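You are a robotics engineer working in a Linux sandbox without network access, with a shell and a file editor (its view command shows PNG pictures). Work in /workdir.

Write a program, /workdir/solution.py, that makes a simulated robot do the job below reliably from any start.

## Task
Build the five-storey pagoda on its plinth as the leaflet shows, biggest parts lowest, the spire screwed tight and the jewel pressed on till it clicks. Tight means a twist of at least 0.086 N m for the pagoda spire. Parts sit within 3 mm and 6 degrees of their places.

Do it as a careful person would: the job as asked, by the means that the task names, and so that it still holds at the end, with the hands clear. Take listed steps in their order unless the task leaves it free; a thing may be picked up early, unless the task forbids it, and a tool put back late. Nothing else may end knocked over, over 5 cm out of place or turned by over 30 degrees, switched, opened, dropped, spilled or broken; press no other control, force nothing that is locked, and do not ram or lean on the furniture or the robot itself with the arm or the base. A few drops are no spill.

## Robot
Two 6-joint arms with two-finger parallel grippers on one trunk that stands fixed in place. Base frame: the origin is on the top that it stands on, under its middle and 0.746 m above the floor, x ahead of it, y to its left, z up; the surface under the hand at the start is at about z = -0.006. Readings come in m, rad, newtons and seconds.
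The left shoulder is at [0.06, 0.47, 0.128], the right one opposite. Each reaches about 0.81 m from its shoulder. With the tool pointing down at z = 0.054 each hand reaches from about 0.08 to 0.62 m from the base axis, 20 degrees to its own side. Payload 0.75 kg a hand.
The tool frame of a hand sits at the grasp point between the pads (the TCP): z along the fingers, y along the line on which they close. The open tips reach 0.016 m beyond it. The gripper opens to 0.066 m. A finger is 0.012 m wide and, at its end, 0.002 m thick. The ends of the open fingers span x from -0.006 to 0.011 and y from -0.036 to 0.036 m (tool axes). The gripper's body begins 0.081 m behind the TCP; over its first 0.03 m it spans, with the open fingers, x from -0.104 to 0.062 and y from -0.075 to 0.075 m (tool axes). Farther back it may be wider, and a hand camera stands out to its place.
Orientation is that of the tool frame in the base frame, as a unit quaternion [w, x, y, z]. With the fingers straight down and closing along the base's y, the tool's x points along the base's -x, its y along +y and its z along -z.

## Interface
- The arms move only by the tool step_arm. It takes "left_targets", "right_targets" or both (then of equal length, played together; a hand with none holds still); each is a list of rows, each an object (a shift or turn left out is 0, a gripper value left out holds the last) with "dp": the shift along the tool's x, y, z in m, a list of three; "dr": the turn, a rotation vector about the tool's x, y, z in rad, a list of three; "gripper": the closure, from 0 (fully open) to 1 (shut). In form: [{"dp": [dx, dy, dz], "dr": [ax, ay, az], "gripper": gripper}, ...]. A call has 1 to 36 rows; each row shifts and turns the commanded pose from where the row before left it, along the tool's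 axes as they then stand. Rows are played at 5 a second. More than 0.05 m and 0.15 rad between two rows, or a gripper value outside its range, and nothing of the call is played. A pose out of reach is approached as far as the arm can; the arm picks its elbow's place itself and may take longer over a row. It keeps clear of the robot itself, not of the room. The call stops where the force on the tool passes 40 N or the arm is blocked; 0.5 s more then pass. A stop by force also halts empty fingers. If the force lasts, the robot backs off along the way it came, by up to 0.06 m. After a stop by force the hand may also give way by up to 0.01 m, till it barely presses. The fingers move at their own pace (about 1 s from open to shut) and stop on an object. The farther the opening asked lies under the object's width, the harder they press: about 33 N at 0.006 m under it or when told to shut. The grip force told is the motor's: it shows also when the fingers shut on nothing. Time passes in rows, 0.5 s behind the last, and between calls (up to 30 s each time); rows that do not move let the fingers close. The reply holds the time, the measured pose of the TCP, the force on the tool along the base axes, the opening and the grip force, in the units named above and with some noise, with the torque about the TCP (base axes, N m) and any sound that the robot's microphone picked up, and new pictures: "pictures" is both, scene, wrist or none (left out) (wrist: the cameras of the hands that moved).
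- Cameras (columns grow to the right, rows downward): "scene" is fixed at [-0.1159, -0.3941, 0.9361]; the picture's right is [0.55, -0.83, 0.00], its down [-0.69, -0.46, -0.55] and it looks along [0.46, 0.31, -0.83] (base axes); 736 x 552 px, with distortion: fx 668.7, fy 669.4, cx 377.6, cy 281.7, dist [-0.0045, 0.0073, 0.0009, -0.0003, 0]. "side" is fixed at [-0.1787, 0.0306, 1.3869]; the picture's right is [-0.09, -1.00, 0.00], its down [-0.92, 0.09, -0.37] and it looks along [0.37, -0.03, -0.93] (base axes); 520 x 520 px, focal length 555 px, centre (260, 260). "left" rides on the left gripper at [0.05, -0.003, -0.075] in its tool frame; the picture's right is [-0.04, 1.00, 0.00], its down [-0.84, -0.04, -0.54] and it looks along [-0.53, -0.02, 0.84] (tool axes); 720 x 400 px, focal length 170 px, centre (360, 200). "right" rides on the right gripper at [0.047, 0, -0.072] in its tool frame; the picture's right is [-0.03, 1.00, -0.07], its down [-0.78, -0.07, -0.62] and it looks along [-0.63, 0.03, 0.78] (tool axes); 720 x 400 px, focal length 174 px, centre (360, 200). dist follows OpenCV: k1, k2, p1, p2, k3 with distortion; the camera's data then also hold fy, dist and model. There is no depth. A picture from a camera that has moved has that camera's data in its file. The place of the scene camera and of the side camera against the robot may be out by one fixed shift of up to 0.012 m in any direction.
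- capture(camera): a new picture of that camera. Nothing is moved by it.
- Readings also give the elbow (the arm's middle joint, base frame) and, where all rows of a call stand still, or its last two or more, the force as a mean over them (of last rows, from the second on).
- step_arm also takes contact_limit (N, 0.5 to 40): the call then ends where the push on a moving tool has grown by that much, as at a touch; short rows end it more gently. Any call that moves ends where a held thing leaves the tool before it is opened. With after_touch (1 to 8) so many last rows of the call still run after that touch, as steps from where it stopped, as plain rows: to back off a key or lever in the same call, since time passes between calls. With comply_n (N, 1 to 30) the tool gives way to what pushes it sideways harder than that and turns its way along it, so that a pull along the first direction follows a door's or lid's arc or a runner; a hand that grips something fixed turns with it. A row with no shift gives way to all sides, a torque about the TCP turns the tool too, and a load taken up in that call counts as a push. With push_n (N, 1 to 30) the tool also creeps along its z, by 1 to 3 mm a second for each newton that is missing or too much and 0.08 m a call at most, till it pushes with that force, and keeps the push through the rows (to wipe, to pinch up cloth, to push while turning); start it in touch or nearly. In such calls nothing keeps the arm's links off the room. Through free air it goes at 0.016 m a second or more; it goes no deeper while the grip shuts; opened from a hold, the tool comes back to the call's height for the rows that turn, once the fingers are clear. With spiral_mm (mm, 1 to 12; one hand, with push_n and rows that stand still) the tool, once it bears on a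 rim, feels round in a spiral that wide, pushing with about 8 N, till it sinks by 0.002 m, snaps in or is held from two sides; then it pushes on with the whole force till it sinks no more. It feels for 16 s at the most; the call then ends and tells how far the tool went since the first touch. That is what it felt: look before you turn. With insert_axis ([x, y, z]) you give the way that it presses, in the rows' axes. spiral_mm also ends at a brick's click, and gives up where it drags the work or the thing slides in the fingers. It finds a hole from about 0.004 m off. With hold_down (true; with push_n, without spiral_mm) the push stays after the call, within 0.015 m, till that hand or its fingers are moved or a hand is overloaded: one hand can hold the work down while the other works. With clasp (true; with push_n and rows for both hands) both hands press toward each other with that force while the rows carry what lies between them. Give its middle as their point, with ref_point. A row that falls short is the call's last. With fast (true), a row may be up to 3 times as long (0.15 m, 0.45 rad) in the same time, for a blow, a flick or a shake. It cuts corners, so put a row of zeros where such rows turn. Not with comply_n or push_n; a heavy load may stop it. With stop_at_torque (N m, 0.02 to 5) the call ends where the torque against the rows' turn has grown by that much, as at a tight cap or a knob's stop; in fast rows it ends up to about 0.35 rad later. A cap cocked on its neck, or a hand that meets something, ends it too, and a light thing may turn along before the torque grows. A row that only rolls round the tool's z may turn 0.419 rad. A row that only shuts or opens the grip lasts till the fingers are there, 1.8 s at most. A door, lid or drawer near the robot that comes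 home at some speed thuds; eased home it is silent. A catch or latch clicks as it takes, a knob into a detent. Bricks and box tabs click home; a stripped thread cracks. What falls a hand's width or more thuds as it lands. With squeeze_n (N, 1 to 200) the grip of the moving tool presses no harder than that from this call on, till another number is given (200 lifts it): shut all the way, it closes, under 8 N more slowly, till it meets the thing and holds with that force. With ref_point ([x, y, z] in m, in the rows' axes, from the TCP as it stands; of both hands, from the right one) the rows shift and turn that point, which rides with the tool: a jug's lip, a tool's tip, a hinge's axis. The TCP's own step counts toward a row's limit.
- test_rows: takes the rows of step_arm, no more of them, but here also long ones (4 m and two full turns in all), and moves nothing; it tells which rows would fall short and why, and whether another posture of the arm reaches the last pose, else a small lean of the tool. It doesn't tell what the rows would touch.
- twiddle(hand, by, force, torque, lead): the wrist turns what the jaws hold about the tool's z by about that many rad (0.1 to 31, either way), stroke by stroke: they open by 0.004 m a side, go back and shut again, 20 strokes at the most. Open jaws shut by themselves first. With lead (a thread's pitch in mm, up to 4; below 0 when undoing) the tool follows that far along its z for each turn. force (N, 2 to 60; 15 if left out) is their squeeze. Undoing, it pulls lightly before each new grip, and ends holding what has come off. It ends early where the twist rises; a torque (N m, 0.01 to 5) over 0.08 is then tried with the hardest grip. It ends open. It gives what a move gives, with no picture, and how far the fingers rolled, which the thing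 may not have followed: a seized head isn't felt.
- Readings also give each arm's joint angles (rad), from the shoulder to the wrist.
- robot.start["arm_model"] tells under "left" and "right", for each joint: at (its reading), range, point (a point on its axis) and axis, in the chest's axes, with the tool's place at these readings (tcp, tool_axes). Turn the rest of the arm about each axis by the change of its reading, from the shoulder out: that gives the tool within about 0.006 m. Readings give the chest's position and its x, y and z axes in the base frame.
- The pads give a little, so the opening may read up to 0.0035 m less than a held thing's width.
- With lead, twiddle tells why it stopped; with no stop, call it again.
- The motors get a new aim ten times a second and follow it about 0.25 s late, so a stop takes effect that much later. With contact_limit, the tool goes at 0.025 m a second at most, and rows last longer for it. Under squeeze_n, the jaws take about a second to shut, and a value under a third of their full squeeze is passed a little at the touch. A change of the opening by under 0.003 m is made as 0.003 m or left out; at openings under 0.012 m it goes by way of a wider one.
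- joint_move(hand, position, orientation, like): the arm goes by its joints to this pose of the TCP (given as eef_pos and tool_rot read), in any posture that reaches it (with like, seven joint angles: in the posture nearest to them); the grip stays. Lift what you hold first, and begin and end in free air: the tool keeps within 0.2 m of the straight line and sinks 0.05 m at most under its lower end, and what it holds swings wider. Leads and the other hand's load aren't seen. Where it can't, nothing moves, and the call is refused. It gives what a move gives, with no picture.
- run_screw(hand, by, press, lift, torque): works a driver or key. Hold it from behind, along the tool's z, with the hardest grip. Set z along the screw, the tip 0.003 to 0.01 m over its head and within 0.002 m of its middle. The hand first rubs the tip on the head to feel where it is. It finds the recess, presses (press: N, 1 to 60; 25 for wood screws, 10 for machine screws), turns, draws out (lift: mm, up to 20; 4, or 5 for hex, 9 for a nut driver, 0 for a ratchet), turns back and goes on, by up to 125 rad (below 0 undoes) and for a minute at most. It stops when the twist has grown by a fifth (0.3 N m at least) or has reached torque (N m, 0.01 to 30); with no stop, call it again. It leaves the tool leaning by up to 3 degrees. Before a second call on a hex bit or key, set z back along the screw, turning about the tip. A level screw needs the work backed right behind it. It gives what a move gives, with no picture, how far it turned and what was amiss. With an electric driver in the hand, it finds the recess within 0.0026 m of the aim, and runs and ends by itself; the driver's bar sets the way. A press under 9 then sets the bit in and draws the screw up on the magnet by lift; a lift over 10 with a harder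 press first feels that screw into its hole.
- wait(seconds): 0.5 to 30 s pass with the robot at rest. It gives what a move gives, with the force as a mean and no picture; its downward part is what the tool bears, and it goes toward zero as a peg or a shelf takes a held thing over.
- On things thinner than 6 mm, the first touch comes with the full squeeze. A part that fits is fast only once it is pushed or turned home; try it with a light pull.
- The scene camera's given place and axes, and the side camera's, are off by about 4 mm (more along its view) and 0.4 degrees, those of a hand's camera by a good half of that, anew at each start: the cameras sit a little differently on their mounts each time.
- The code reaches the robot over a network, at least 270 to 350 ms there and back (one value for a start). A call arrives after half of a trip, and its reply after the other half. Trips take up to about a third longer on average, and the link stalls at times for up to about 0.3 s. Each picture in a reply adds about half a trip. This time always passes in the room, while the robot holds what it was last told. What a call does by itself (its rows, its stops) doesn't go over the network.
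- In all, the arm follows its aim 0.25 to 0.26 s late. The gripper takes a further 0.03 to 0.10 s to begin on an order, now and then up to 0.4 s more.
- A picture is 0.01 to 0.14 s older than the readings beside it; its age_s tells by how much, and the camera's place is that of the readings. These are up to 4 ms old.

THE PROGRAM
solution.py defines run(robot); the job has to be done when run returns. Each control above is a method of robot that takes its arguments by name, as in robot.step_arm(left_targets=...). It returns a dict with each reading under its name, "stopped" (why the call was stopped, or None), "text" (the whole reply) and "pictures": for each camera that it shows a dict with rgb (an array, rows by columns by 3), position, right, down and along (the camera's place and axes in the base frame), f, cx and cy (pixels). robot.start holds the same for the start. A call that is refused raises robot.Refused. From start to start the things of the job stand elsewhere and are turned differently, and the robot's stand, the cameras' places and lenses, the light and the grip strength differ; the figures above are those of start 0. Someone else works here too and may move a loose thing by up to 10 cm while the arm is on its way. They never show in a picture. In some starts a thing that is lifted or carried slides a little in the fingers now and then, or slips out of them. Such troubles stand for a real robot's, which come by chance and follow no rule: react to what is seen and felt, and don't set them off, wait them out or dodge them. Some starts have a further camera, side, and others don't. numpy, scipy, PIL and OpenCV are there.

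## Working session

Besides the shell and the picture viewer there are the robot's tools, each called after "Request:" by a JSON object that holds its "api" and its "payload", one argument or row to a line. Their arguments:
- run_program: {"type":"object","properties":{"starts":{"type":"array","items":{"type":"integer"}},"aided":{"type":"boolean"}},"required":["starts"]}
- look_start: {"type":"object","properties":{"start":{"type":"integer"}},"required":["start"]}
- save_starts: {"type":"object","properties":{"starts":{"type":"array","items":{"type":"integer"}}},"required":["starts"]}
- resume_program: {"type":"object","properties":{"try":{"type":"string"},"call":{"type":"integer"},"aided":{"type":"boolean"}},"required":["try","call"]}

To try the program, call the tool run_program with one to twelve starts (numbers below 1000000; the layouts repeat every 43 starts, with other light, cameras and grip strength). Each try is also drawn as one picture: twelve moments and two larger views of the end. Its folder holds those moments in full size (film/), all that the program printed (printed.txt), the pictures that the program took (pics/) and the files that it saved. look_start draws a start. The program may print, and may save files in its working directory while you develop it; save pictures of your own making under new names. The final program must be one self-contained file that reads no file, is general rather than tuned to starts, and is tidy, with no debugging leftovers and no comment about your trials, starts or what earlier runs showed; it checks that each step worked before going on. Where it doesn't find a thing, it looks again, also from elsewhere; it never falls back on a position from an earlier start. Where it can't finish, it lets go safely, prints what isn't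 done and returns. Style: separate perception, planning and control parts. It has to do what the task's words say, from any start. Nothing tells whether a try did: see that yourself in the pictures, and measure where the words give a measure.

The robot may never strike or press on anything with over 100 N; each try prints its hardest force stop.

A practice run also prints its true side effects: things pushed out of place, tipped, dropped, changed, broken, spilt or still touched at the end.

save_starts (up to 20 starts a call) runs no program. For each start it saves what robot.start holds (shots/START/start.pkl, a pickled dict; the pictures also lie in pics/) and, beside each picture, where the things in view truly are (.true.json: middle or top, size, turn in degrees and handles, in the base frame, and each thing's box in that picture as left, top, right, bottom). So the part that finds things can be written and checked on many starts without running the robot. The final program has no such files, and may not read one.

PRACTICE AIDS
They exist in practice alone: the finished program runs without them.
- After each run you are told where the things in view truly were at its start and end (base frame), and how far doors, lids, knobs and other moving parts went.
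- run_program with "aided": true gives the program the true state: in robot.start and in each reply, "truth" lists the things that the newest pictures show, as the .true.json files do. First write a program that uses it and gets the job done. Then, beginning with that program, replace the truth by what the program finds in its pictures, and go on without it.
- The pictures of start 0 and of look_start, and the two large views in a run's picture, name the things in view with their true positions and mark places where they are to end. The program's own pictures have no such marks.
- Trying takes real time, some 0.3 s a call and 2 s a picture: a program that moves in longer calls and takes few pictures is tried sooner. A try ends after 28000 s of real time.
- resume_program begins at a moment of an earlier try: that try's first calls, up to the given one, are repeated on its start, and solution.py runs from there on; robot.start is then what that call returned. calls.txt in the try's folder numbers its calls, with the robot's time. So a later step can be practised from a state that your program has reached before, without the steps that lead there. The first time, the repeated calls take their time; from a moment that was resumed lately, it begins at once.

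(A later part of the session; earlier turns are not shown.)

Request:
{"api": "run_program", "payload": {
  "starts": [400,401,402,403,404,405,406,407,408,409,410,411],
  "aided": true
}}

```text
start 400: the program ran to its end; ended at 2005 s after 797 calls; force stops 0; side effects: none; picture: runs/048_start400/film.png
truly, at the start (base frame, m): pagoda plinth middle [0.284, -0.019, 0.009], turned 20.0 degrees; biggest pagoda storey middle [0.298, -0.297, 0.031], turned 42.0 degrees; biggest pagoda roof middle [0.314, 0.325, 0.012], turned -73.0 degrees; big pagoda storey middle [0.483, -0.34, 0.027], turned 60.0 degrees; big pagoda roof middle [0.358, 0.166, 0.012], turned 110.0 degrees; medium pagoda storey middle [0.21, -0.226, 0.025], turned 165.0 degrees; medium pagoda roof middle [0.413, -0.209, 0.012], turned 76.0 degrees; small pagoda storey middle [0.321, -0.193, 0.027], turned -112.0 degrees; small pagoda roof middle [0.241, 0.124, 0.012], turned 107.0 degrees; smallest pagoda storey middle [0.327, -0.393, 0.028], turned 70.0 degrees; smallest pagoda roof middle [0.186, 0.269, 0.012], turned -177.0 degrees; pagoda spire middle [0.463, -0.385, 0.011], turned 161.0 degrees; spire jewel middle [0.251, -0.395, 0.009], turned 172.0 degrees; storey board middle [0.357, -0.289, 0.002], turned -86.0 degrees; roof board middle [0.275, 0.224, -0.001], turned -73.0 degrees
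truly, at the end (base frame, m): pagoda plinth middle [0.284, -0.019, 0.009], turned 20.0 degrees; biggest pagoda storey middle [0.284, -0.019, 0.044], turned -161.0 degrees; biggest pagoda roof middle [0.284, -0.02, 0.054], turned -71.0 degrees; big pagoda storey middle [0.284, -0.02, 0.089], turned 21.0 degrees; big pagoda roof middle [0.284, -0.019, 0.095], turned 112.0 degrees; medium pagoda storey middle [0.284, -0.019, 0.129], turned 112.0 degrees; medium pagoda roof middle [0.284, -0.02, 0.136], turned 111.0 degrees; small pagoda storey middle [0.284, -0.019, 0.17], turned -158.0 degrees; small pagoda roof middle [0.283, -0.02, 0.176], turned 21.0 degrees; smallest pagoda storey middle [0.283, -0.019, 0.212], turned 111.0 degrees; smallest pagoda roof middle [0.283, -0.019, 0.217], turned -71.0 degrees; pagoda spire middle [0.283, -0.019, 0.262], turned -70.0 degrees; spire jewel middle [0.283, -0.019, 0.3], turned -145.0 degrees; storey board middle [0.357, -0.289, 0.002], turned -86.0 degrees; roof board middle [0.275, 0.224, -0.001], turned -73.0 degrees
166 Trying to put the biggest storey on: the biggest storey was not found.
738 Trying to put the jewel on: the jewel wasn't seen to sit on the tower.
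797 The pagoda is built.
797 calls 37 min cpu 86 s 273 MB

start 401: the program ran to its end; ended at 3208 s after 1014 calls; force stops 0; side effects: none; picture: runs/048_start401/film.png
truly, at the start (base frame, m): pagoda plinth middle [0.287, 0.112, 0.014], turned -74.0 degrees; biggest pagoda storey middle [0.181, -0.176, 0.031], turned 12.0 degrees; biggest pagoda roof middle [0.409, 0.409, 0.017], turned 3.0 degrees; big pagoda storey middle [0.263, -0.293, 0.031], turned 64.0 degrees; big pagoda roof middle [0.273, 0.292, 0.017], turned -10.0 degrees; medium pagoda storey middle [0.245, -0.089, 0.031], turned 0.0 degrees; medium pagoda roof middle [0.277, 0.418, 0.017], turned 174.0 degrees; small pagoda storey middle [0.325, -0.089, 0.031], turned 127.0 degrees; small pagoda roof middle [0.393, 0.281, 0.017], turned 175.0 degrees; smallest pagoda storey middle [0.259, -0.183, 0.032], turned 78.0 degrees; smallest pagoda roof middle [0.41, -0.094, 0.016], turned 82.0 degrees; pagoda spire middle [0.412, -0.284, 0.015], turned 105.0 degrees; spire jewel middle [0.152, -0.271, 0.006], turned -52.0 degrees; storey board middle [0.334, -0.162, 0.007], turned -90.0 degrees; pagoda leaflet middle [0.584, 0.062, 0.132], turned -93.0 degrees; roof board middle [0.34, 0.358, 0.004], turned -95.0 degrees
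truly, at the end (base frame, m): pagoda plinth middle [0.287, 0.112, 0.014], turned -74.0 degrees; biggest pagoda storey middle [0.287, 0.112, 0.047], turned 106.0 degrees; biggest pagoda roof middle [0.287, 0.112, 0.057], turned -73.0 degrees; big pagoda storey middle [0.287, 0.112, 0.09], turned -163.0 degrees; big pagoda roof middle [0.287, 0.112, 0.096], turned -74.0 degrees; medium pagoda storey middle [0.287, 0.112, 0.129], turned 17.0 degrees; medium pagoda roof middle [0.287, 0.112, 0.136], turned 107.0 degrees; small pagoda storey middle [0.287, 0.113, 0.169], turned 107.0 degrees; small pagoda roof middle [0.311, 0.012, 0.011], turned -105.0 degrees; smallest pagoda storey middle [0.259, -0.183, 0.032], turned 78.0 degrees; smallest pagoda roof middle [0.41, -0.094, 0.016], turned 82.0 degrees; pagoda spire middle [0.412, -0.284, 0.015], turned 105.0 degrees; spire jewel middle [0.152, -0.271, 0.006], turned -52.0 degrees; roof board middle [0.34, 0.358, 0.004], turned -95.0 degrees; storey board middle [0.334, -0.162, 0.007], turned -90.0 degrees
284 Trying to put the medium roof on: the medium roof is not where it was.
375 g to put the small roof on: the small roof slipped out of the fingers.
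457 Trying to put the small roof on: the small roof was not found.
535 Trying to put the small roof on: the small roof was not found.
614 Trying to put the small roof on: the small roof was not found.
694 Trying to put the small roof on: the small roof was not found.
777 Trying to put the small roof on: the small roof was not found.
849 Trying to put the small roof on: the small roof was not found.
933 Trying to put the small roof on: the small roof was not found.
1011 Trying to put the small roof on: the small roof was not found.
1014  put the jewel on; press the jewel till it clicks; inspect the pagoda.
1014 calls 38 min cpu 158 s 307 MB

start 402: the program ran to its end; ended at 1305 s after 541 calls; force stops 0; side effects: none; picture: runs/048_start402/film.png
truly, at the start (base frame, m): pagoda plinth middle [0.277, -0.063, 0.01], turned 121.0 degrees; biggest pagoda storey middle [0.446, -0.386, 0.031], turned -53.0 degrees; biggest pagoda roof middle [0.297, 0.307, 0.012], turned 120.0 degrees; big pagoda storey middle [0.435, -0.295, 0.027], turned -84.0 degrees; big pagoda roof middle [0.176, 0.119, 0.012], turned 106.0 degrees; medium pagoda storey middle [0.255, -0.235, 0.027], turned 79.0 degrees; medium pagoda roof middle [0.308, 0.149, 0.012], turned -76.0 degrees; small pagoda storey middle [0.282, -0.338, 0.027], turned -97.0 degrees; small pagoda roof middle [-0.006, 0.203, 0.004], turned -168.0 degrees; smallest pagoda storey middle [0.361, -0.289, 0.028], turned 16.0 degrees; smallest pagoda roof middle [0.382, -0.199, 0.012], turned -107.0 degrees; pagoda spire middle [0.352, -0.401, 0.011], turned 123.0 degrees; spire jewel middle [0.289, -0.443, 0.009], turned 129.0 degrees; pagoda leaflet middle [0.552, 0.055, 0.127], turned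 -75.0 degrees; roof board middle [0.23, 0.206, -0.001], turned -78.0 degrees; storey board middle [0.371, -0.292, 0.002], turned -78.0 degrees
truly, at the end (base frame, m): pagoda plinth middle [0.277, -0.063, 0.01], turned 121.0 degrees; biggest pagoda storey middle [0.277, -0.063, 0.044], turned -60.0 degrees; biggest pagoda roof middle [0.276, -0.063, 0.054], turned 30.0 degrees; big pagoda storey middle [0.277, -0.063, 0.088], turned -60.0 degrees; big pagoda roof middle [0.276, -0.063, 0.094], turned 121.0 degrees; medium pagoda storey middle [0.276, -0.063, 0.128], turned 121.0 degrees; medium pagoda roof middle [0.276, -0.063, 0.135], turned -60.0 degrees; small pagoda storey middle [0.277, -0.063, 0.169], turned -59.0 degrees; small pagoda roof middle [0.277, -0.063, 0.175], turned -59.0 degrees; smallest pagoda storey middle [0.277, -0.063, 0.21], turned 31.0 degrees; smallest pagoda roof middle [0.277, -0.063, 0.215], turned -149.0 degrees; pagoda spire middle [0.277, -0.063, 0.26], turned -127.0 degrees; spire jewel middle [0.277, -0.063, 0.298], turned -91.0 degrees; storey board middle [0.371, -0.292, 0.002], turned -78.0 degrees; roof board middle [0.23, 0.206, -0.001], turned -78.0 degrees
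541 The pagoda is built.
541 calls 26 min cpu 44 s 252 MB

start 403: the program ran to its end; ended at 1372 s after 578 calls; force stops 0; side effects: none; picture: runs/048_start403/film.png
truly, at the start (base frame, m): pagoda plinth middle [0.283, -0.034, 0.012], turned 93.0 degrees; biggest pagoda storey middle [0.236, -0.305, 0.033], turned -125.0 degrees; biggest pagoda roof middle [0.424, 0.311, 0.014], turned 75.0 degrees; big pagoda storey middle [0.312, -0.376, 0.029], turned 175.0 degrees; big pagoda roof middle [0.415, 0.164, 0.014], turned 85.0 degrees; medium pagoda storey middle [0.231, -0.214, 0.029], turned -91.0 degrees; medium pagoda roof middle [0.272, 0.197, 0.014], turned -93.0 degrees; small pagoda storey middle [0.286, -0.188, 0.029], turned 23.0 degrees; small pagoda roof middle [0.185, 0.294, 0.011], turned 56.0 degrees; smallest pagoda storey middle [0.298, -0.253, 0.031], turned -153.0 degrees; smallest pagoda roof middle [0.403, -0.194, 0.014], turned -169.0 degrees; pagoda spire middle [0.385, -0.392, 0.013], turned 93.0 degrees; spire jewel middle [0.166, -0.362, 0.003], turned 136.0 degrees; storey board middle [0.325, -0.278, 0.005], turned -94.0 degrees; roof board middle [0.358, 0.254, 0.0], turned -97.0 degrees
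truly, at the end (base frame, m): pagoda plinth middle [0.283, -0.034, 0.012], turned 93.0 degrees; biggest pagoda storey middle [0.283, -0.034, 0.047], turned -88.0 degrees; biggest pagoda roof middle [0.282, -0.034, 0.057], turned 1.0 degrees; big pagoda storey middle [0.282, -0.034, 0.092], turned -88.0 degrees; big pagoda roof middle [0.282, -0.034, 0.098], turned 2.0 degrees; medium pagoda storey middle [0.282, -0.034, 0.132], turned 2.0 degrees; medium pagoda roof middle [0.282, -0.034, 0.139], turned -179.0 degrees; small pagoda storey middle [0.282, -0.034, 0.173], turned 92.0 degrees; small pagoda roof middle [0.282, -0.034, 0.179], turned -89.0 degrees; smallest pagoda storey middle [0.282, -0.034, 0.215], turned -88.0 degrees; smallest pagoda roof middle [0.282, -0.034, 0.22], turned -88.0 degrees; pagoda spire middle [0.282, -0.034, 0.266], turned 88.0 degrees; spire jewel middle [0.282, -0.034, 0.304], turned 47.0 degrees; storey board middle [0.325, -0.278, 0.005], turned -94.0 degrees; roof board middle [0.358, 0.254, 0.001], turned -97.0 degrees
578 The pagoda is built.
578 calls 28 min cpu 43 s 250 MB

start 404: the program ran to its end; ended at 1579 s after 715 calls; force stops 0; side effects: none; picture: runs/048_start404/film.png
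truly, at the start (base frame, m): pagoda plinth middle [0.355, 0.072, 0.014], turned 65.0 degrees; biggest pagoda storey middle [0.268, -0.223, 0.035], turned 178.0 degrees; biggest pagoda roof middle [0.244, 0.242, 0.017], turned 93.0 degrees; big pagoda storey middle [0.481, -0.291, 0.031], turned -166.0 degrees; big pagoda roof middle [0.372, 0.39, 0.017], turned 65.0 degrees; medium pagoda storey middle [0.27, -0.146, 0.031], turned 44.0 degrees; medium pagoda roof middle [0.386, 0.246, 0.017], turned -28.0 degrees; small pagoda storey middle [0.34, -0.123, 0.031], turned -143.0 degrees; small pagoda roof middle [0.226, 0.382, 0.017], turned -175.0 degrees; smallest pagoda storey middle [0.387, -0.203, 0.032], turned 18.0 degrees; smallest pagoda roof middle [0.437, -0.091, 0.016], turned 117.0 degrees; pagoda spire middle [0.444, -0.18, 0.015], turned 175.0 degrees; spire jewel middle [0.206, -0.316, 0.006], turned -24.0 degrees; pagoda leaflet middle [0.596, 0.144, 0.132], turned -81.0 degrees; storey board middle [0.373, -0.182, 0.007], turned -82.0 degrees; roof board middle [0.311, 0.33, 0.004], turned -87.0 degrees
truly, at the end (base frame, m): pagoda plinth middle [0.355, 0.072, 0.014], turned 65.0 degrees; biggest pagoda storey middle [0.355, 0.072, 0.048], turned 153.0 degrees; biggest pagoda roof middle [0.355, 0.072, 0.058], turned 153.0 degrees; big pagoda storey middle [0.355, 0.072, 0.091], turned 153.0 degrees; big pagoda roof middle [0.355, 0.072, 0.098], turned 64.0 degrees; medium pagoda storey middle [0.355, 0.072, 0.131], turned 154.0 degrees; medium pagoda roof middle [0.355, 0.072, 0.137], turned -24.0 degrees; small pagoda storey middle [0.355, 0.073, 0.171], turned 154.0 degrees; small pagoda roof middle [0.356, 0.073, 0.177], turned 63.0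 degrees; smallest pagoda storey middle [0.356, 0.073, 0.212], turned -26.0 degrees; smallest pagoda roof middle [0.356, 0.073, 0.217], turned 63.0 degrees; pagoda spire middle [0.356, 0.073, 0.261], turned -93.0 degrees; spire jewel middle [0.356, 0.073, 0.298], turned -130.0 degrees; roof board middle [0.311, 0.33, 0.004], turned -87.0 degrees; storey board middle [0.373, -0.182, 0.007], turned -82.0 degrees
316 o put the smallest storey on: the smallest storey is not where it was.
715 The pagoda is built.
715 calls 33 min cpu 54 s 251 MB

start 405: the program ran to its end; ended at 1504 s after 629 calls; force stops 0; side effects: none; picture: runs/048_start405/film.png
truly, at the start (base frame, m): pagoda plinth middle [0.255, 0.043, 0.012], turned -18.0 degrees; biggest pagoda storey middle [0.174, -0.172, 0.029], turned 25.0 degrees; biggest pagoda roof middle [0.433, 0.227, 0.014], turned -95.0 degrees; big pagoda storey middle [0.401, -0.251, 0.028], turned 31.0 degrees; big pagoda roof middle [0.481, 0.405, 0.014], turned 37.0 degrees; medium pagoda storey middle [0.255, -0.091, 0.028], turned 81.0 degrees; medium pagoda roof middle [0.304, 0.244, 0.014], turned -104.0 degrees; small pagoda storey middle [0.314, -0.135, 0.028], turned -91.0 degrees; small pagoda roof middle [0.336, 0.373, 0.014], turned -5.0 degrees; smallest pagoda storey middle [0.311, -0.234, 0.03], turned -41.0 degrees; smallest pagoda roof middle [0.394, -0.151, 0.014], turned -93.0 degrees; pagoda spire middle [0.323, -0.29, 0.039], turned 44.0 degrees; spire jewel middle [0.144, -0.299, 0.004], turned 137.0 degrees; storey board middle [0.322, -0.2, 0.005], turned -92.0 degrees; pagoda leaflet middle [0.619, -0.048, 0.13], turned -99.0 degrees; roof board middle [0.393, 0.312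, 0.001], turned -100.0 degrees
truly, at the end (base frame, m): pagoda plinth middle [0.255, 0.043, 0.012], turned -18.0 degrees; biggest pagoda storey middle [0.255, 0.043, 0.045], turned -19.0 degrees; biggest pagoda roof middle [0.255, 0.043, 0.055], turned 161.0 degrees; big pagoda storey middle [0.255, 0.043, 0.087], turned 71.0 degrees; big pagoda roof middle [0.254, 0.044, 0.093], turned -19.0 degrees; medium pagoda storey middle [0.254, 0.044, 0.126], turned 71.0 degrees; medium pagoda roof middle [0.254, 0.044, 0.132], turned -109.0 degrees; small pagoda storey middle [0.254, 0.044, 0.165], turned -108.0 degrees; small pagoda roof middle [0.254, 0.044, 0.171], turned -109.0 degrees; smallest pagoda storey middle [0.254, 0.044, 0.205], turned -19.0 degrees; smallest pagoda roof middle [0.254, 0.045, 0.209], turned -109.0 degrees; pagoda spire middle [0.254, 0.044, 0.253], turned -102.0 degrees; spire jewel middle [0.254, 0.044, 0.289], turned -57.0 degrees; roof board middle [0.393, 0.312, 0.001], turned -100.0 degrees; storey board middle [0.322, -0.2, 0.005], turned -92.0 degrees
198 Trying to put the medium roof on: the medium roof is not where it was.
629 The pagoda is built.
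629 calls 32 min cpu 48 s 253 MB

start 406: the program ran to its end; ended at 1511 s after 624 calls; force stops 0; side effects: none; picture: runs/048_start406/film.png
truly, at the start (base frame, m): pagoda plinth middle [0.337, 0.045, 0.008], turned -40.0 degrees; biggest pagoda storey middle [0.185, -0.207, 0.028], turned 169.0 degrees; biggest pagoda roof middle [0.461, 0.39, 0.01], turned 78.0 degrees; big pagoda storey middle [0.373, -0.293, 0.025], turned 80.0 degrees; big pagoda roof middle [0.297, 0.411, 0.01], turned 93.0 degrees; medium pagoda storey middle [0.174, -0.084, 0.025], turned -145.0 degrees; medium pagoda roof middle [0.296, 0.241, 0.01], turned -98.0 degrees; small pagoda storey middle [0.248, -0.105, 0.025], turned -119.0 degrees; small pagoda roof middle [0.428, 0.224, 0.01], turned 171.0 degrees; smallest pagoda storey middle [0.303, -0.265, 0.026], turned -17.0 degrees; smallest pagoda roof middle [0.338, -0.123, 0.01], turned 107.0 degrees; pagoda spire middle [0.311, -0.367, 0.001], turned 77.0 degrees; spire jewel middle [0.081, -0.237, 0.0], turned 24.0 degrees; storey board middle [0.274, -0.196, 0.001], turned -91.0 degrees; pagoda leaflet middle [0.593, 0.018, 0.126], turned -101.0 degrees; roof board middle [0.382, 0.316, -0.003], turned -107.0 degrees
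truly, at the end (base frame, m): pagoda plinth middle [0.337, 0.045, 0.008], turned -40.0 degrees; biggest pagoda storey middle [0.337, 0.046, 0.041], turned 139.0 degrees; biggest pagoda roof middle [0.337, 0.046, 0.051], turned 48.0 degrees; big pagoda storey middle [0.337, 0.046, 0.084], turned 48.0 degrees; big pagoda roof middle [0.336, 0.045, 0.09], turned 49.0 degrees; medium pagoda storey middle [0.337, 0.046, 0.124], turned -130.0 degrees; medium pagoda roof middle [0.337, 0.046, 0.13], turned -132.0 degrees; small pagoda storey middle [0.337, 0.046, 0.163], turned -130.0 degrees; small pagoda roof middle [0.337, 0.046, 0.169], turned 139.0 degrees; smallest pagoda storey middle [0.337, 0.046, 0.203], turned 50.0 degrees; smallest pagoda roof middle [0.337, 0.045, 0.208], turned 49.0 degrees; pagoda spire middle [0.337, 0.046, 0.252], turned -15.0 degrees; spire jewel middle [0.337, 0.046, 0.288], turned -144.0 degrees; roof board middle [0.382, 0.316, -0.003], turned -107.0 degrees; storey board middle [0.274, -0.196, 0.001], turned -91.0 degrees
112 g to put the big storey on: the big storey slipped out of the fingers.
289 g to put the small roof on: the small roof slipped out of the fingers.
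424 Trying to put the spire on: the spire slipped out of the fingers.
624 The pagoda is built.
624 calls 29 min cpu 47 s 252 MB

start 407: the program ran to its end; ended at 1393 s after 561 calls; force stops 0; side effects: none; picture: runs/048_start407/film.png
truly, at the start (base frame, m): pagoda plinth middle [0.383, 0.018, 0.008], turned 75.0 degrees; biggest pagoda storey middle [0.434, -0.285, 0.029], turned 53.0 degrees; biggest pagoda roof middle [0.319, 0.209, 0.01], turned 84.0 degrees; big pagoda storey middle [0.303, -0.118, 0.025], turned -106.0 degrees; big pagoda roof middle [0.454, 0.324, 0.01], turned -163.0 degrees; medium pagoda storey middle [0.201, -0.104, 0.022], turned -52.0 degrees; medium pagoda roof middle [0.427, -0.135, 0.01], turned 83.0 degrees; small pagoda storey middle [0.344, -0.289, 0.025], turned 5.0 degrees; small pagoda roof middle [0.466, 0.172, 0.01], turned 1.0 degrees; smallest pagoda storey middle [0.346, -0.203, 0.027], turned -150.0 degrees; smallest pagoda roof middle [0.307, 0.344, 0.01], turned 111.0 degrees; pagoda spire middle [0.314, -0.374, 0.002], turned 133.0 degrees; spire jewel middle [0.245, -0.326, 0.007], turned 130.0 degrees; pagoda leaflet middle [0.631, -0.034, 0.125], turned -98.0 degrees; storey board middle [0.338, -0.207, 0.0], turned -98.0 degrees; roof board middle [0.394, 0.265, -0.004], turned -98.0 degrees
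truly, at the end (base frame, m): pagoda plinth middle [0.383, 0.018, 0.008], turned 75.0 degrees; biggest pagoda storey middle [0.383, 0.018, 0.043], turned 74.0 degrees; biggest pagoda roof middle [0.382, 0.019, 0.053], turned 74.0 degrees; big pagoda storey middle [0.382, 0.019, 0.088], turned -106.0 degrees; big pagoda roof middle [0.382, 0.019, 0.094], turned 163.0 degrees; medium pagoda storey middle [0.382, 0.019, 0.129], turned -16.0 degrees; medium pagoda roof middle [0.382, 0.019, 0.135], turned 74.0 degrees; small pagoda storey middle [0.382, 0.019, 0.17], turned 165.0 degrees; small pagoda roof middle [0.382, 0.019, 0.176], turned 75.0 degrees; smallest pagoda storey middle [0.382, 0.019, 0.212], turned 164.0 degrees; smallest pagoda roof middle [0.382, 0.02, 0.217], turned -106.0 degrees; pagoda spire middle [0.382, 0.019, 0.263], turned 151.0 degrees; spire jewel middle [0.382, 0.019, 0.301], turned -140.0 degrees; roof board middle [0.394, 0.265, -0.004], turned -98.0 degrees; storey board middle [0.338, -0.207, 0.0], turned -98.0 degrees
561 The pagoda is built.
561 calls 28 min cpu 44 s 252 MB

start 408: the program ran to its end; ended at 1606 s after 698 calls; force stops 0; side effects: none; picture: runs/048_start408/film.png
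truly, at the start (base frame, m): pagoda plinth middle [0.266, 0.024, 0.009], turned -93.0 degrees; biggest pagoda storey middle [0.196, -0.251, 0.03], turned 123.0 degrees; biggest pagoda roof middle [0.485, 0.352, 0.012], turned 12.0 degrees; big pagoda storey middle [0.419, -0.28, 0.022], turned 65.0 degrees; big pagoda roof middle [0.473, 0.192, 0.012], turned 135.0 degrees; medium pagoda storey middle [0.21, -0.132, 0.026], turned 77.0 degrees; medium pagoda roof middle [0.311, 0.181, 0.012], turned 177.0 degrees; small pagoda storey middle [0.284, -0.167, 0.026], turned 157.0 degrees; small pagoda roof middle [0.343, 0.368, 0.012], turned 46.0 degrees; smallest pagoda storey middle [0.265, -0.281, 0.027], turned 79.0 degrees; smallest pagoda roof middle [0.369, -0.138, 0.012], turned -101.0 degrees; pagoda spire middle [0.308, -0.333, 0.01], turned 107.0 degrees; spire jewel middle [0.06, -0.314, 0.001], turned 107.0 degrees; storey board middle [0.28, -0.212, 0.002], turned -104.0 degrees; pagoda leaflet middle [0.59, -0.045, 0.128], turned -106.0 degrees; roof board middle [0.399, 0.263, -0.001], turned -104.0 degrees
truly, at the end (base frame, m): pagoda plinth middle [0.266, 0.024, 0.009], turned -93.0 degrees; biggest pagoda storey middle [0.266, 0.024, 0.042], turned 176.0 degrees; biggest pagoda roof middle [0.266, 0.024, 0.052], turned -93.0 degrees; big pagoda storey middle [0.265, 0.024, 0.085], turned 86.0 degrees; big pagoda roof middle [0.265, 0.024, 0.091], turned 87.0 degrees; medium pagoda storey middle [0.265, 0.024, 0.123], turned 87.0 degrees; medium pagoda roof middle [0.265, 0.024, 0.129], turned 88.0 degrees; small pagoda storey middle [0.265, 0.024, 0.162], turned 177.0 degrees; small pagoda roof middle [0.265, 0.025, 0.168], turned -4.0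 degrees; smallest pagoda storey middle [0.265, 0.024, 0.202], turned 177.0 degrees; smallest pagoda roof middle [0.265, 0.024, 0.207], turned -93.0 degrees; pagoda spire middle [0.265, 0.024, 0.25], turned 161.0 degrees; spire jewel middle [0.265, 0.024, 0.286], turned -160.0 degrees; roof board middle [0.399, 0.263, -0.001], turned -104.0 degrees; storey board middle [0.28, -0.212, 0.002], turned -104.0 degrees
502 Trying to put the spire on: the spire didn't go on.
698 The pagoda is built.
698 calls 34 min cpu 56 s 252 MB

start 409: the program ran to its end; ended at 1541 s after 650 calls; force stops 0; side effects: none; picture: runs/048_start409/film.png
truly, at the start (base frame, m): pagoda plinth middle [0.347, 0.097, 0.015], turned -85.0 degrees; biggest pagoda storey middle [0.278, -0.09, 0.036], turned -143.0 degrees; biggest pagoda roof middle [0.306, 0.235, 0.018], turned 81.0 degrees; big pagoda storey middle [0.48, -0.244, 0.032], turned -17.0 degrees; big pagoda roof middle [0.446, 0.392, 0.018], turned -52.0 degrees; medium pagoda storey middle [0.359, -0.184, 0.032], turned 171.0 degrees; medium pagoda roof middle [0.466, -0.021, 0.017], turned 26.0 degrees; small pagoda storey middle [0.347, -0.068, 0.032], turned 41.0 degrees; small pagoda roof middle [0.441, 0.213, 0.018], turned 71.0 degrees; smallest pagoda storey middle [0.345, -0.263, 0.033], turned -150.0 degrees; smallest pagoda roof middle [0.303, 0.375, 0.018], turned -166.0 degrees; pagoda spire middle [0.361, -0.318, 0.008], turned -76.0 degrees; spire jewel middle [0.203, -0.303, 0.007], turned 131.0 degrees; pagoda leaflet middle [0.632, 0.045, 0.132], turned -89.0 degrees; storey board middle [0.376, -0.162, 0.007], turned -85.0 degrees; roof board middle [0.374, 0.322, 0.004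], turned -90.0 degrees
truly, at the end (base frame, m): pagoda plinth middle [0.347, 0.097, 0.015], turned -85.0 degrees; biggest pagoda storey middle [0.347, 0.097, 0.049], turned -177.0 degrees; biggest pagoda roof middle [0.348, 0.097, 0.059], turned 3.0 degrees; big pagoda storey middle [0.347, 0.097, 0.093], turned 4.0 degrees; big pagoda roof middle [0.347, 0.097, 0.099], turned 95.0 degrees; medium pagoda storey middle [0.347, 0.097, 0.133], turned -85.0 degrees; medium pagoda roof middle [0.347, 0.097, 0.139], turned 97.0 degrees; small pagoda storey middle [0.348, 0.097, 0.173], turned 6.0 degrees; small pagoda roof middle [0.348, 0.097, 0.179], turned -85.0 degrees; smallest pagoda storey middle [0.348, 0.097, 0.215], turned -175.0 degrees; smallest pagoda roof middle [0.348, 0.097, 0.219], turned 95.0 degrees; pagoda spire middle [0.348, 0.097, 0.264], turned -114.0 degrees; spire jewel middle [0.348, 0.097, 0.301], turned -115.0 degrees; roof board middle [0.374, 0.322, 0.004], turned -90.0 degrees; storey board middle [0.376, -0.162, 0.007], turned -85.0 degrees
134 rying to put the big roof on: the big roof slipped out of the fingers.
650 The pagoda is built.
650 calls 30 min cpu 49 s 251 MB

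start 410: the program ran to its end; ended at 1534 s after 653 calls; force stops 0; side effects: none; picture: runs/048_start410/film.png
truly, at the start (base frame, m): pagoda plinth middle [0.187, 0.065, 0.006], turned 79.0 degrees; biggest pagoda storey middle [0.13, -0.201, 0.027], turned -78.0 degrees; biggest pagoda roof middle [0.274, 0.231, 0.008], turned 74.0 degrees; big pagoda storey middle [0.3, -0.345, 0.023], turned 160.0 degrees; big pagoda roof middle [0.439, 0.325, 0.008], turned 86.0 degrees; medium pagoda storey middle [0.173, -0.098, 0.023], turned -25.0 degrees; medium pagoda roof middle [0.41, 0.189, 0.008], turned -21.0 degrees; small pagoda storey middle [0.245, -0.066, 0.023], turned 52.0 degrees; small pagoda roof middle [0.338, -0.168, 0.008], turned 66.0 degrees; smallest pagoda storey middle [0.199, -0.225, 0.024], turned -170.0 degrees; smallest pagoda roof middle [0.307, 0.373, 0.008], turned -119.0 degrees; pagoda spire middle [0.195, -0.361, -0.001], turned -147.0 degrees; spire jewel middle [0.152, -0.329, -0.003], turned 92.0 degrees; pagoda leaflet middle [0.574, -0.046, 0.123], turned -101.0 degrees; storey board middle [0.257, -0.199, -0.002], turned -115.0 degrees; roof board middle [0.361, 0.287, -0.005], turned -106.0 degrees
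truly, at the end (base frame, m): pagoda plinth middle [0.187, 0.065, 0.006], turned 79.0 degrees; biggest pagoda storey middle [0.187, 0.065, 0.04], turned -102.0 degrees; biggest pagoda roof middle [0.187, 0.065, 0.05], turned -13.0 degrees; big pagoda storey middle [0.187, 0.065, 0.085], turned -102.0 degrees; big pagoda roof middle [0.187, 0.065, 0.091], turned -12.0 degrees; medium pagoda storey middle [0.187, 0.065, 0.125], turned -12.0 degrees; medium pagoda roof middle [0.187, 0.065, 0.131], turned -101.0 degrees; small pagoda storey middle [0.188, 0.065, 0.166], turned 78.0 degrees; small pagoda roof middle [0.188, 0.065, 0.172], turned 78.0 degrees; smallest pagoda storey middle [0.188, 0.065, 0.208], turned -102.0 degrees; smallest pagoda roof middle [0.188, 0.065, 0.212], turned 166.0 degrees; pagoda spire middle [0.188, 0.065, 0.257], turned 36.0 degrees; spire jewel middle [0.188, 0.065, 0.295], turned -152.0 degrees; roof board middle [0.361, 0.287, -0.005], turned -106.0 degrees; storey board middle [0.258, -0.198, -0.002], turned -115.0 degrees
416 Trying to put the spire on: the fingers didn't get down to the spire.
653 The pagoda is built.
653 calls 29 min cpu 50 s 251 MB

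start 411: the program ran to its end; ended at 1711 s after 795 calls; force stops 0; side effects: none; picture: runs/048_start411/film.png
truly, at the start (base frame, m): pagoda plinth middle [0.317, 0.058, 0.006], turned -94.0 degrees; biggest pagoda storey middle [0.404, -0.258, 0.027], turned -60.0 degrees; biggest pagoda roof middle [0.334, 0.226, 0.009], turned 71.0 degrees; big pagoda storey middle [0.224, -0.043, 0.023], turned -94.0 degrees; big pagoda roof middle [0.508, 0.323, 0.009], turned -16.0 degrees; medium pagoda storey middle [0.185, -0.146, 0.023], turned 20.0 degrees; medium pagoda roof middle [0.467, 0.204, 0.009], turned 68.0 degrees; small pagoda storey middle [0.289, -0.057, 0.023], turned 69.0 degrees; small pagoda roof middle [0.399, 0.36, 0.009], turned 72.0 degrees; smallest pagoda storey middle [0.294, -0.211, 0.024], turned 82.0 degrees; smallest pagoda roof middle [0.372, -0.082, 0.009], turned 82.0 degrees; pagoda spire middle [0.247, -0.316, 0.0], turned -108.0 degrees; spire jewel middle [0.118, -0.265, -0.002], turned 145.0 degrees; roof board middle [0.423, 0.284, -0.004], turned -109.0 degrees; storey board middle [0.308, -0.165, -0.001], turned -96.0 degrees; pagoda leaflet middle [0.626, 0.002, 0.124], turned -103.0 degrees
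truly, at the end (base frame, m): pagoda plinth middle [0.317, 0.058, 0.006], turned -94.0 degrees; biggest pagoda storey middle [0.317, 0.059, 0.04], turned -4.0 degrees; biggest pagoda roof middle [0.317, 0.059, 0.049], turned -4.0 degrees; big pagoda storey middle [0.317, 0.059, 0.082], turned -94.0 degrees; big pagoda roof middle [0.317, 0.059, 0.088], turned -95.0 degrees; medium pagoda storey middle [0.317, 0.059, 0.121], turned 87.0 degrees; medium pagoda roof middle [0.317, 0.059, 0.127], turned -5.0 degrees; small pagoda storey middle [0.316, 0.059, 0.16], turned 87.0 degrees; small pagoda roof middle [0.316, 0.059, 0.166], turned -4.0 degrees; smallest pagoda storey middle [0.316, 0.06, 0.2], turned 177.0 degrees; smallest pagoda roof middle [0.316, 0.06, 0.205], turned 87.0 degrees; pagoda spire middle [0.316, 0.06, 0.248], turned 39.0 degrees; spire jewel middle [0.316, 0.06, 0.285], turned -62.0 degrees; roof board middle [0.423, 0.284, -0.004], turned -109.0 degrees; storey board middle [0.308, -0.165, -0.001], turned -96.0 degrees
365 Trying to put the spire on: the spire is not where it was.
448 Trying to put the spire on: the spire wasn't seen to sit on the tower.
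564 Trying to put the jewel on: the fingers didn't get down to the jewel.
795 The pagoda is built.
795 calls 38 min cpu 57 s 274 MB
```

```bash
cd /workdir && awk '$1>=360 && $1<=460' runs/048_start401/say.txt | cut -c1-220 | head -70; cat dev/show.py dev/qv.py dev/pk.py; ls runs/048_start401/film | tail -5
```

```text
362 look l ro3:8/1 | ro3[ 0.3 -3.   0.5] 0/0
362 search ro3[ 0.3 -3.   0.5] 0/0 | not st4 ro4
363 settle [-0.4  0.4 -0.7  1.1 -2.6  1.5] b -0.3
364 look l ro3:9/0 | ro3[ 0.2 -3.   0.6] 0/0
364 search ro3[ 0.2 -3.   0.6] 0/0 | not st4 ro4
370 settle [  0.5   0.5  -0.1  -5.3 -14.5  -3. ] b -1.1
373 look l ro3:9/0 | ro3[ 1.1 -3.  -0.3] 0/0
373 held [ -0.3  -0.1   0.2   7.1 -15.8   3.3] gap -1.3
375 PRINT Trying to put the small roof on: the small roof slipped out of the fingers.
375 STEP free the hands t 794.4
377 STEP put the small roof on 1 t 800.2
380 look l ro2:9/5 st3:9/1 ro4:9/0 | st3[ 0.  -2.8  0.2] 0/0
382 look l ro2:9/3 st3:9/2 | st3[-0.1 -3.   0.3] 0/0
384 look l ro4:9/0 sp:8/0 |  UNSEEN
384 search | not ro3
386 look l ro2:9/1 ro0:8/0 st3:9/0 ro4:10/1 st4:8/0 sp:7/0 |
386 search st4[-1.  -1.6  1. ] 0/0 ro4[-0.6 -2.5  1.4] 0/0 | not ro3
388 look l ro2:8/2 ro1:9/1 ro0:9/1 ro4:9/0 |  UNSEEN
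388 search | not ro3
390 look l ro4:9/0 st4:8/0 sp:8/0 |  UNSEEN
390 search | not ro3
392 look l ro4:9/0 st4:8/0 |  UNSEEN
392 search | not ro3
394 look l ro2:9/4 st3:10/1 ro4:9/0 |
394 search ro4[-0.6 -2.5  1.4] 0/0 | not st4 ro3
396 look l ro2:8/1 ro1:10/1 ro0:10/0 pl:7/15 st3:9/1 ro4:9/0 st4:7/0 |
396 search st4[-1.  -1.6  1. ] 0/0 ro4[-0.7 -2.5  1.5] 0/0 | not ro3
400 look r ro1:8/1 ro4:9/4 ro2:7/1 st3:8/2 |
400 search ro4[-0.5 -2.5  1.5] 0/0 | not st4 ro3
403 look l  |
403 search | not st4 ro3 ro4
406 look r ro0:7/1 ro1:8/1 |
406 search | not st4 ro3 ro4
408 look r ro4:9/2 |
408 search ro4[-0.3 -2.5  1.5] 0/0 | not st4 ro3
411 look l  |
411 search | not st4 ro3 ro4
413 look l pl:9/3 |
413 search | not st4 ro3 ro4
415 look l ro0:8/0 ro1:10/0 ro2:6/0 pl:9/1 |
415 search | not st4 ro3 ro4
418 look r  |
418 search | not st4 ro3 ro4
421 look l  |
421 search | not st4 ro3 ro4
424 look r ro4:9/0 sp:9/0 |
424 search ro4[-0.3 -2.5  1.5] 0/0 | not st4 ro3
427 look l pl:9/3 st3:8/0 |
427 search | not st4 ro3 ro4
431 look r ro4:6/1 sp:9/0 st4:8/1 |
431 search st4[-0.6 -1.7  1. ] 0/0 ro4[-0.3 -2.5  1.5] 0/0 | not ro3
433 look r ro4:8/0 sp:7/0 st4:8/0 |
433 search st4[-0.6 -1.7  1. ] 0/0 ro4[-0.2 -2.5  1.5] 0/0 | not ro3
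436 look l  |
436 search | not st4 ro3 ro4
439 look r  |
439 search | not st4 ro3 ro4
442 look l  |
442 search | not st4 ro3 ro4
444 look l  |
444 search | not st4 ro3 ro4
447 look l  |
447 search | not st4 ro3 ro4
451 look r sp:9/0 |
451 search | not st4 ro3 ro4
453 look r sp:10/0 |
453 search | not st4 ro3 ro4
455 look r sp:8/0 |
455 search | not st4 ro3 ro4
457 look r st4:8/0 |
from pk import *
ims=[]
for a in sys.argv[1:]:
    if 'start' in a: run=a; continue
    n=int(a); S,f=pk(run,n); S.follow_all(f); im=draw(S.picture,S.things(),1); cv2.putText(im,run[9:]+':'+str(n),(4,14),0,.5,(255,255,0)); ims.append(im[:300])
save('s.png',grid(ims,2))
from pk import *
def qshot(S,p,size=330):
    E=S.estimate; M=inverse(E.camera(S.hand))@E.pose(p)@E.sized; pic=S.picture
    u=pic.project(apply(M,p.shape.points)); c=(u.min(0)+u.max(0))/2; w=min(400,np.ptp(u,axis=0).max()*1.3+10); z=size/w
    im=cv2.warpAffine(np.clip(pic.rgb,0,255).astype(np.uint8),np.c_[np.eye(2)*z,size/2-c*z],(size,size),flags=cv2.INTER_CUBIC)
    o=pic.outline(p.shape,M,S.things([p]),6/z)
    if len(o.points):
        px=pic.project(apply(M,o.points)); off,sure=pic.find_edges(px,o,2)
        for v,a,b in zip(((px-c)*z+size/2).round().astype(int),off,sure): cv2.circle(im,tuple(map(int,v)),1,(0,0,255) if b<=.15 else (255,0,255) if abs(a)>1 else (0,255,0),-1)
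    cv2.putText(im,short(p)+' %.2f/%d'%S.seen.get(p,(0,0)),(2,12),0,.45,(255,255,0)); return im
if __name__=='__main__':
    ims=[]
    for a in sys.argv[1:]:
        if 'start' in a: run=a; continue
        n,names=a.split(':'); S,f=pk(run,int(n)); S.follow_all(f)
        for p in PARTS:
            if short(p) in names.split(',') and p in S.estimate.values: ims.append(qshot(S,p)); cv2.putText(ims[-1],run[9:]+':'+n,(2,324),0,.45,(255,255,0))
    save('s.png',grid(ims,4))
from du import *
import gzip
def pk(run,n):
    E,h,shot,g,w,focus=pickle.load(gzip.open(glob.glob('/workdir/runs/%s/v%03d.pk'%(run,n))[0])); shot['rgb']=cv2.imdecode(shot['rgb'],1)
    return Sight(E,h,Picture(shot,g,w)),focus
07_1347s.png
08_1855s.png
09_2531s.png
10_2810s.png
11_3208s.png
```

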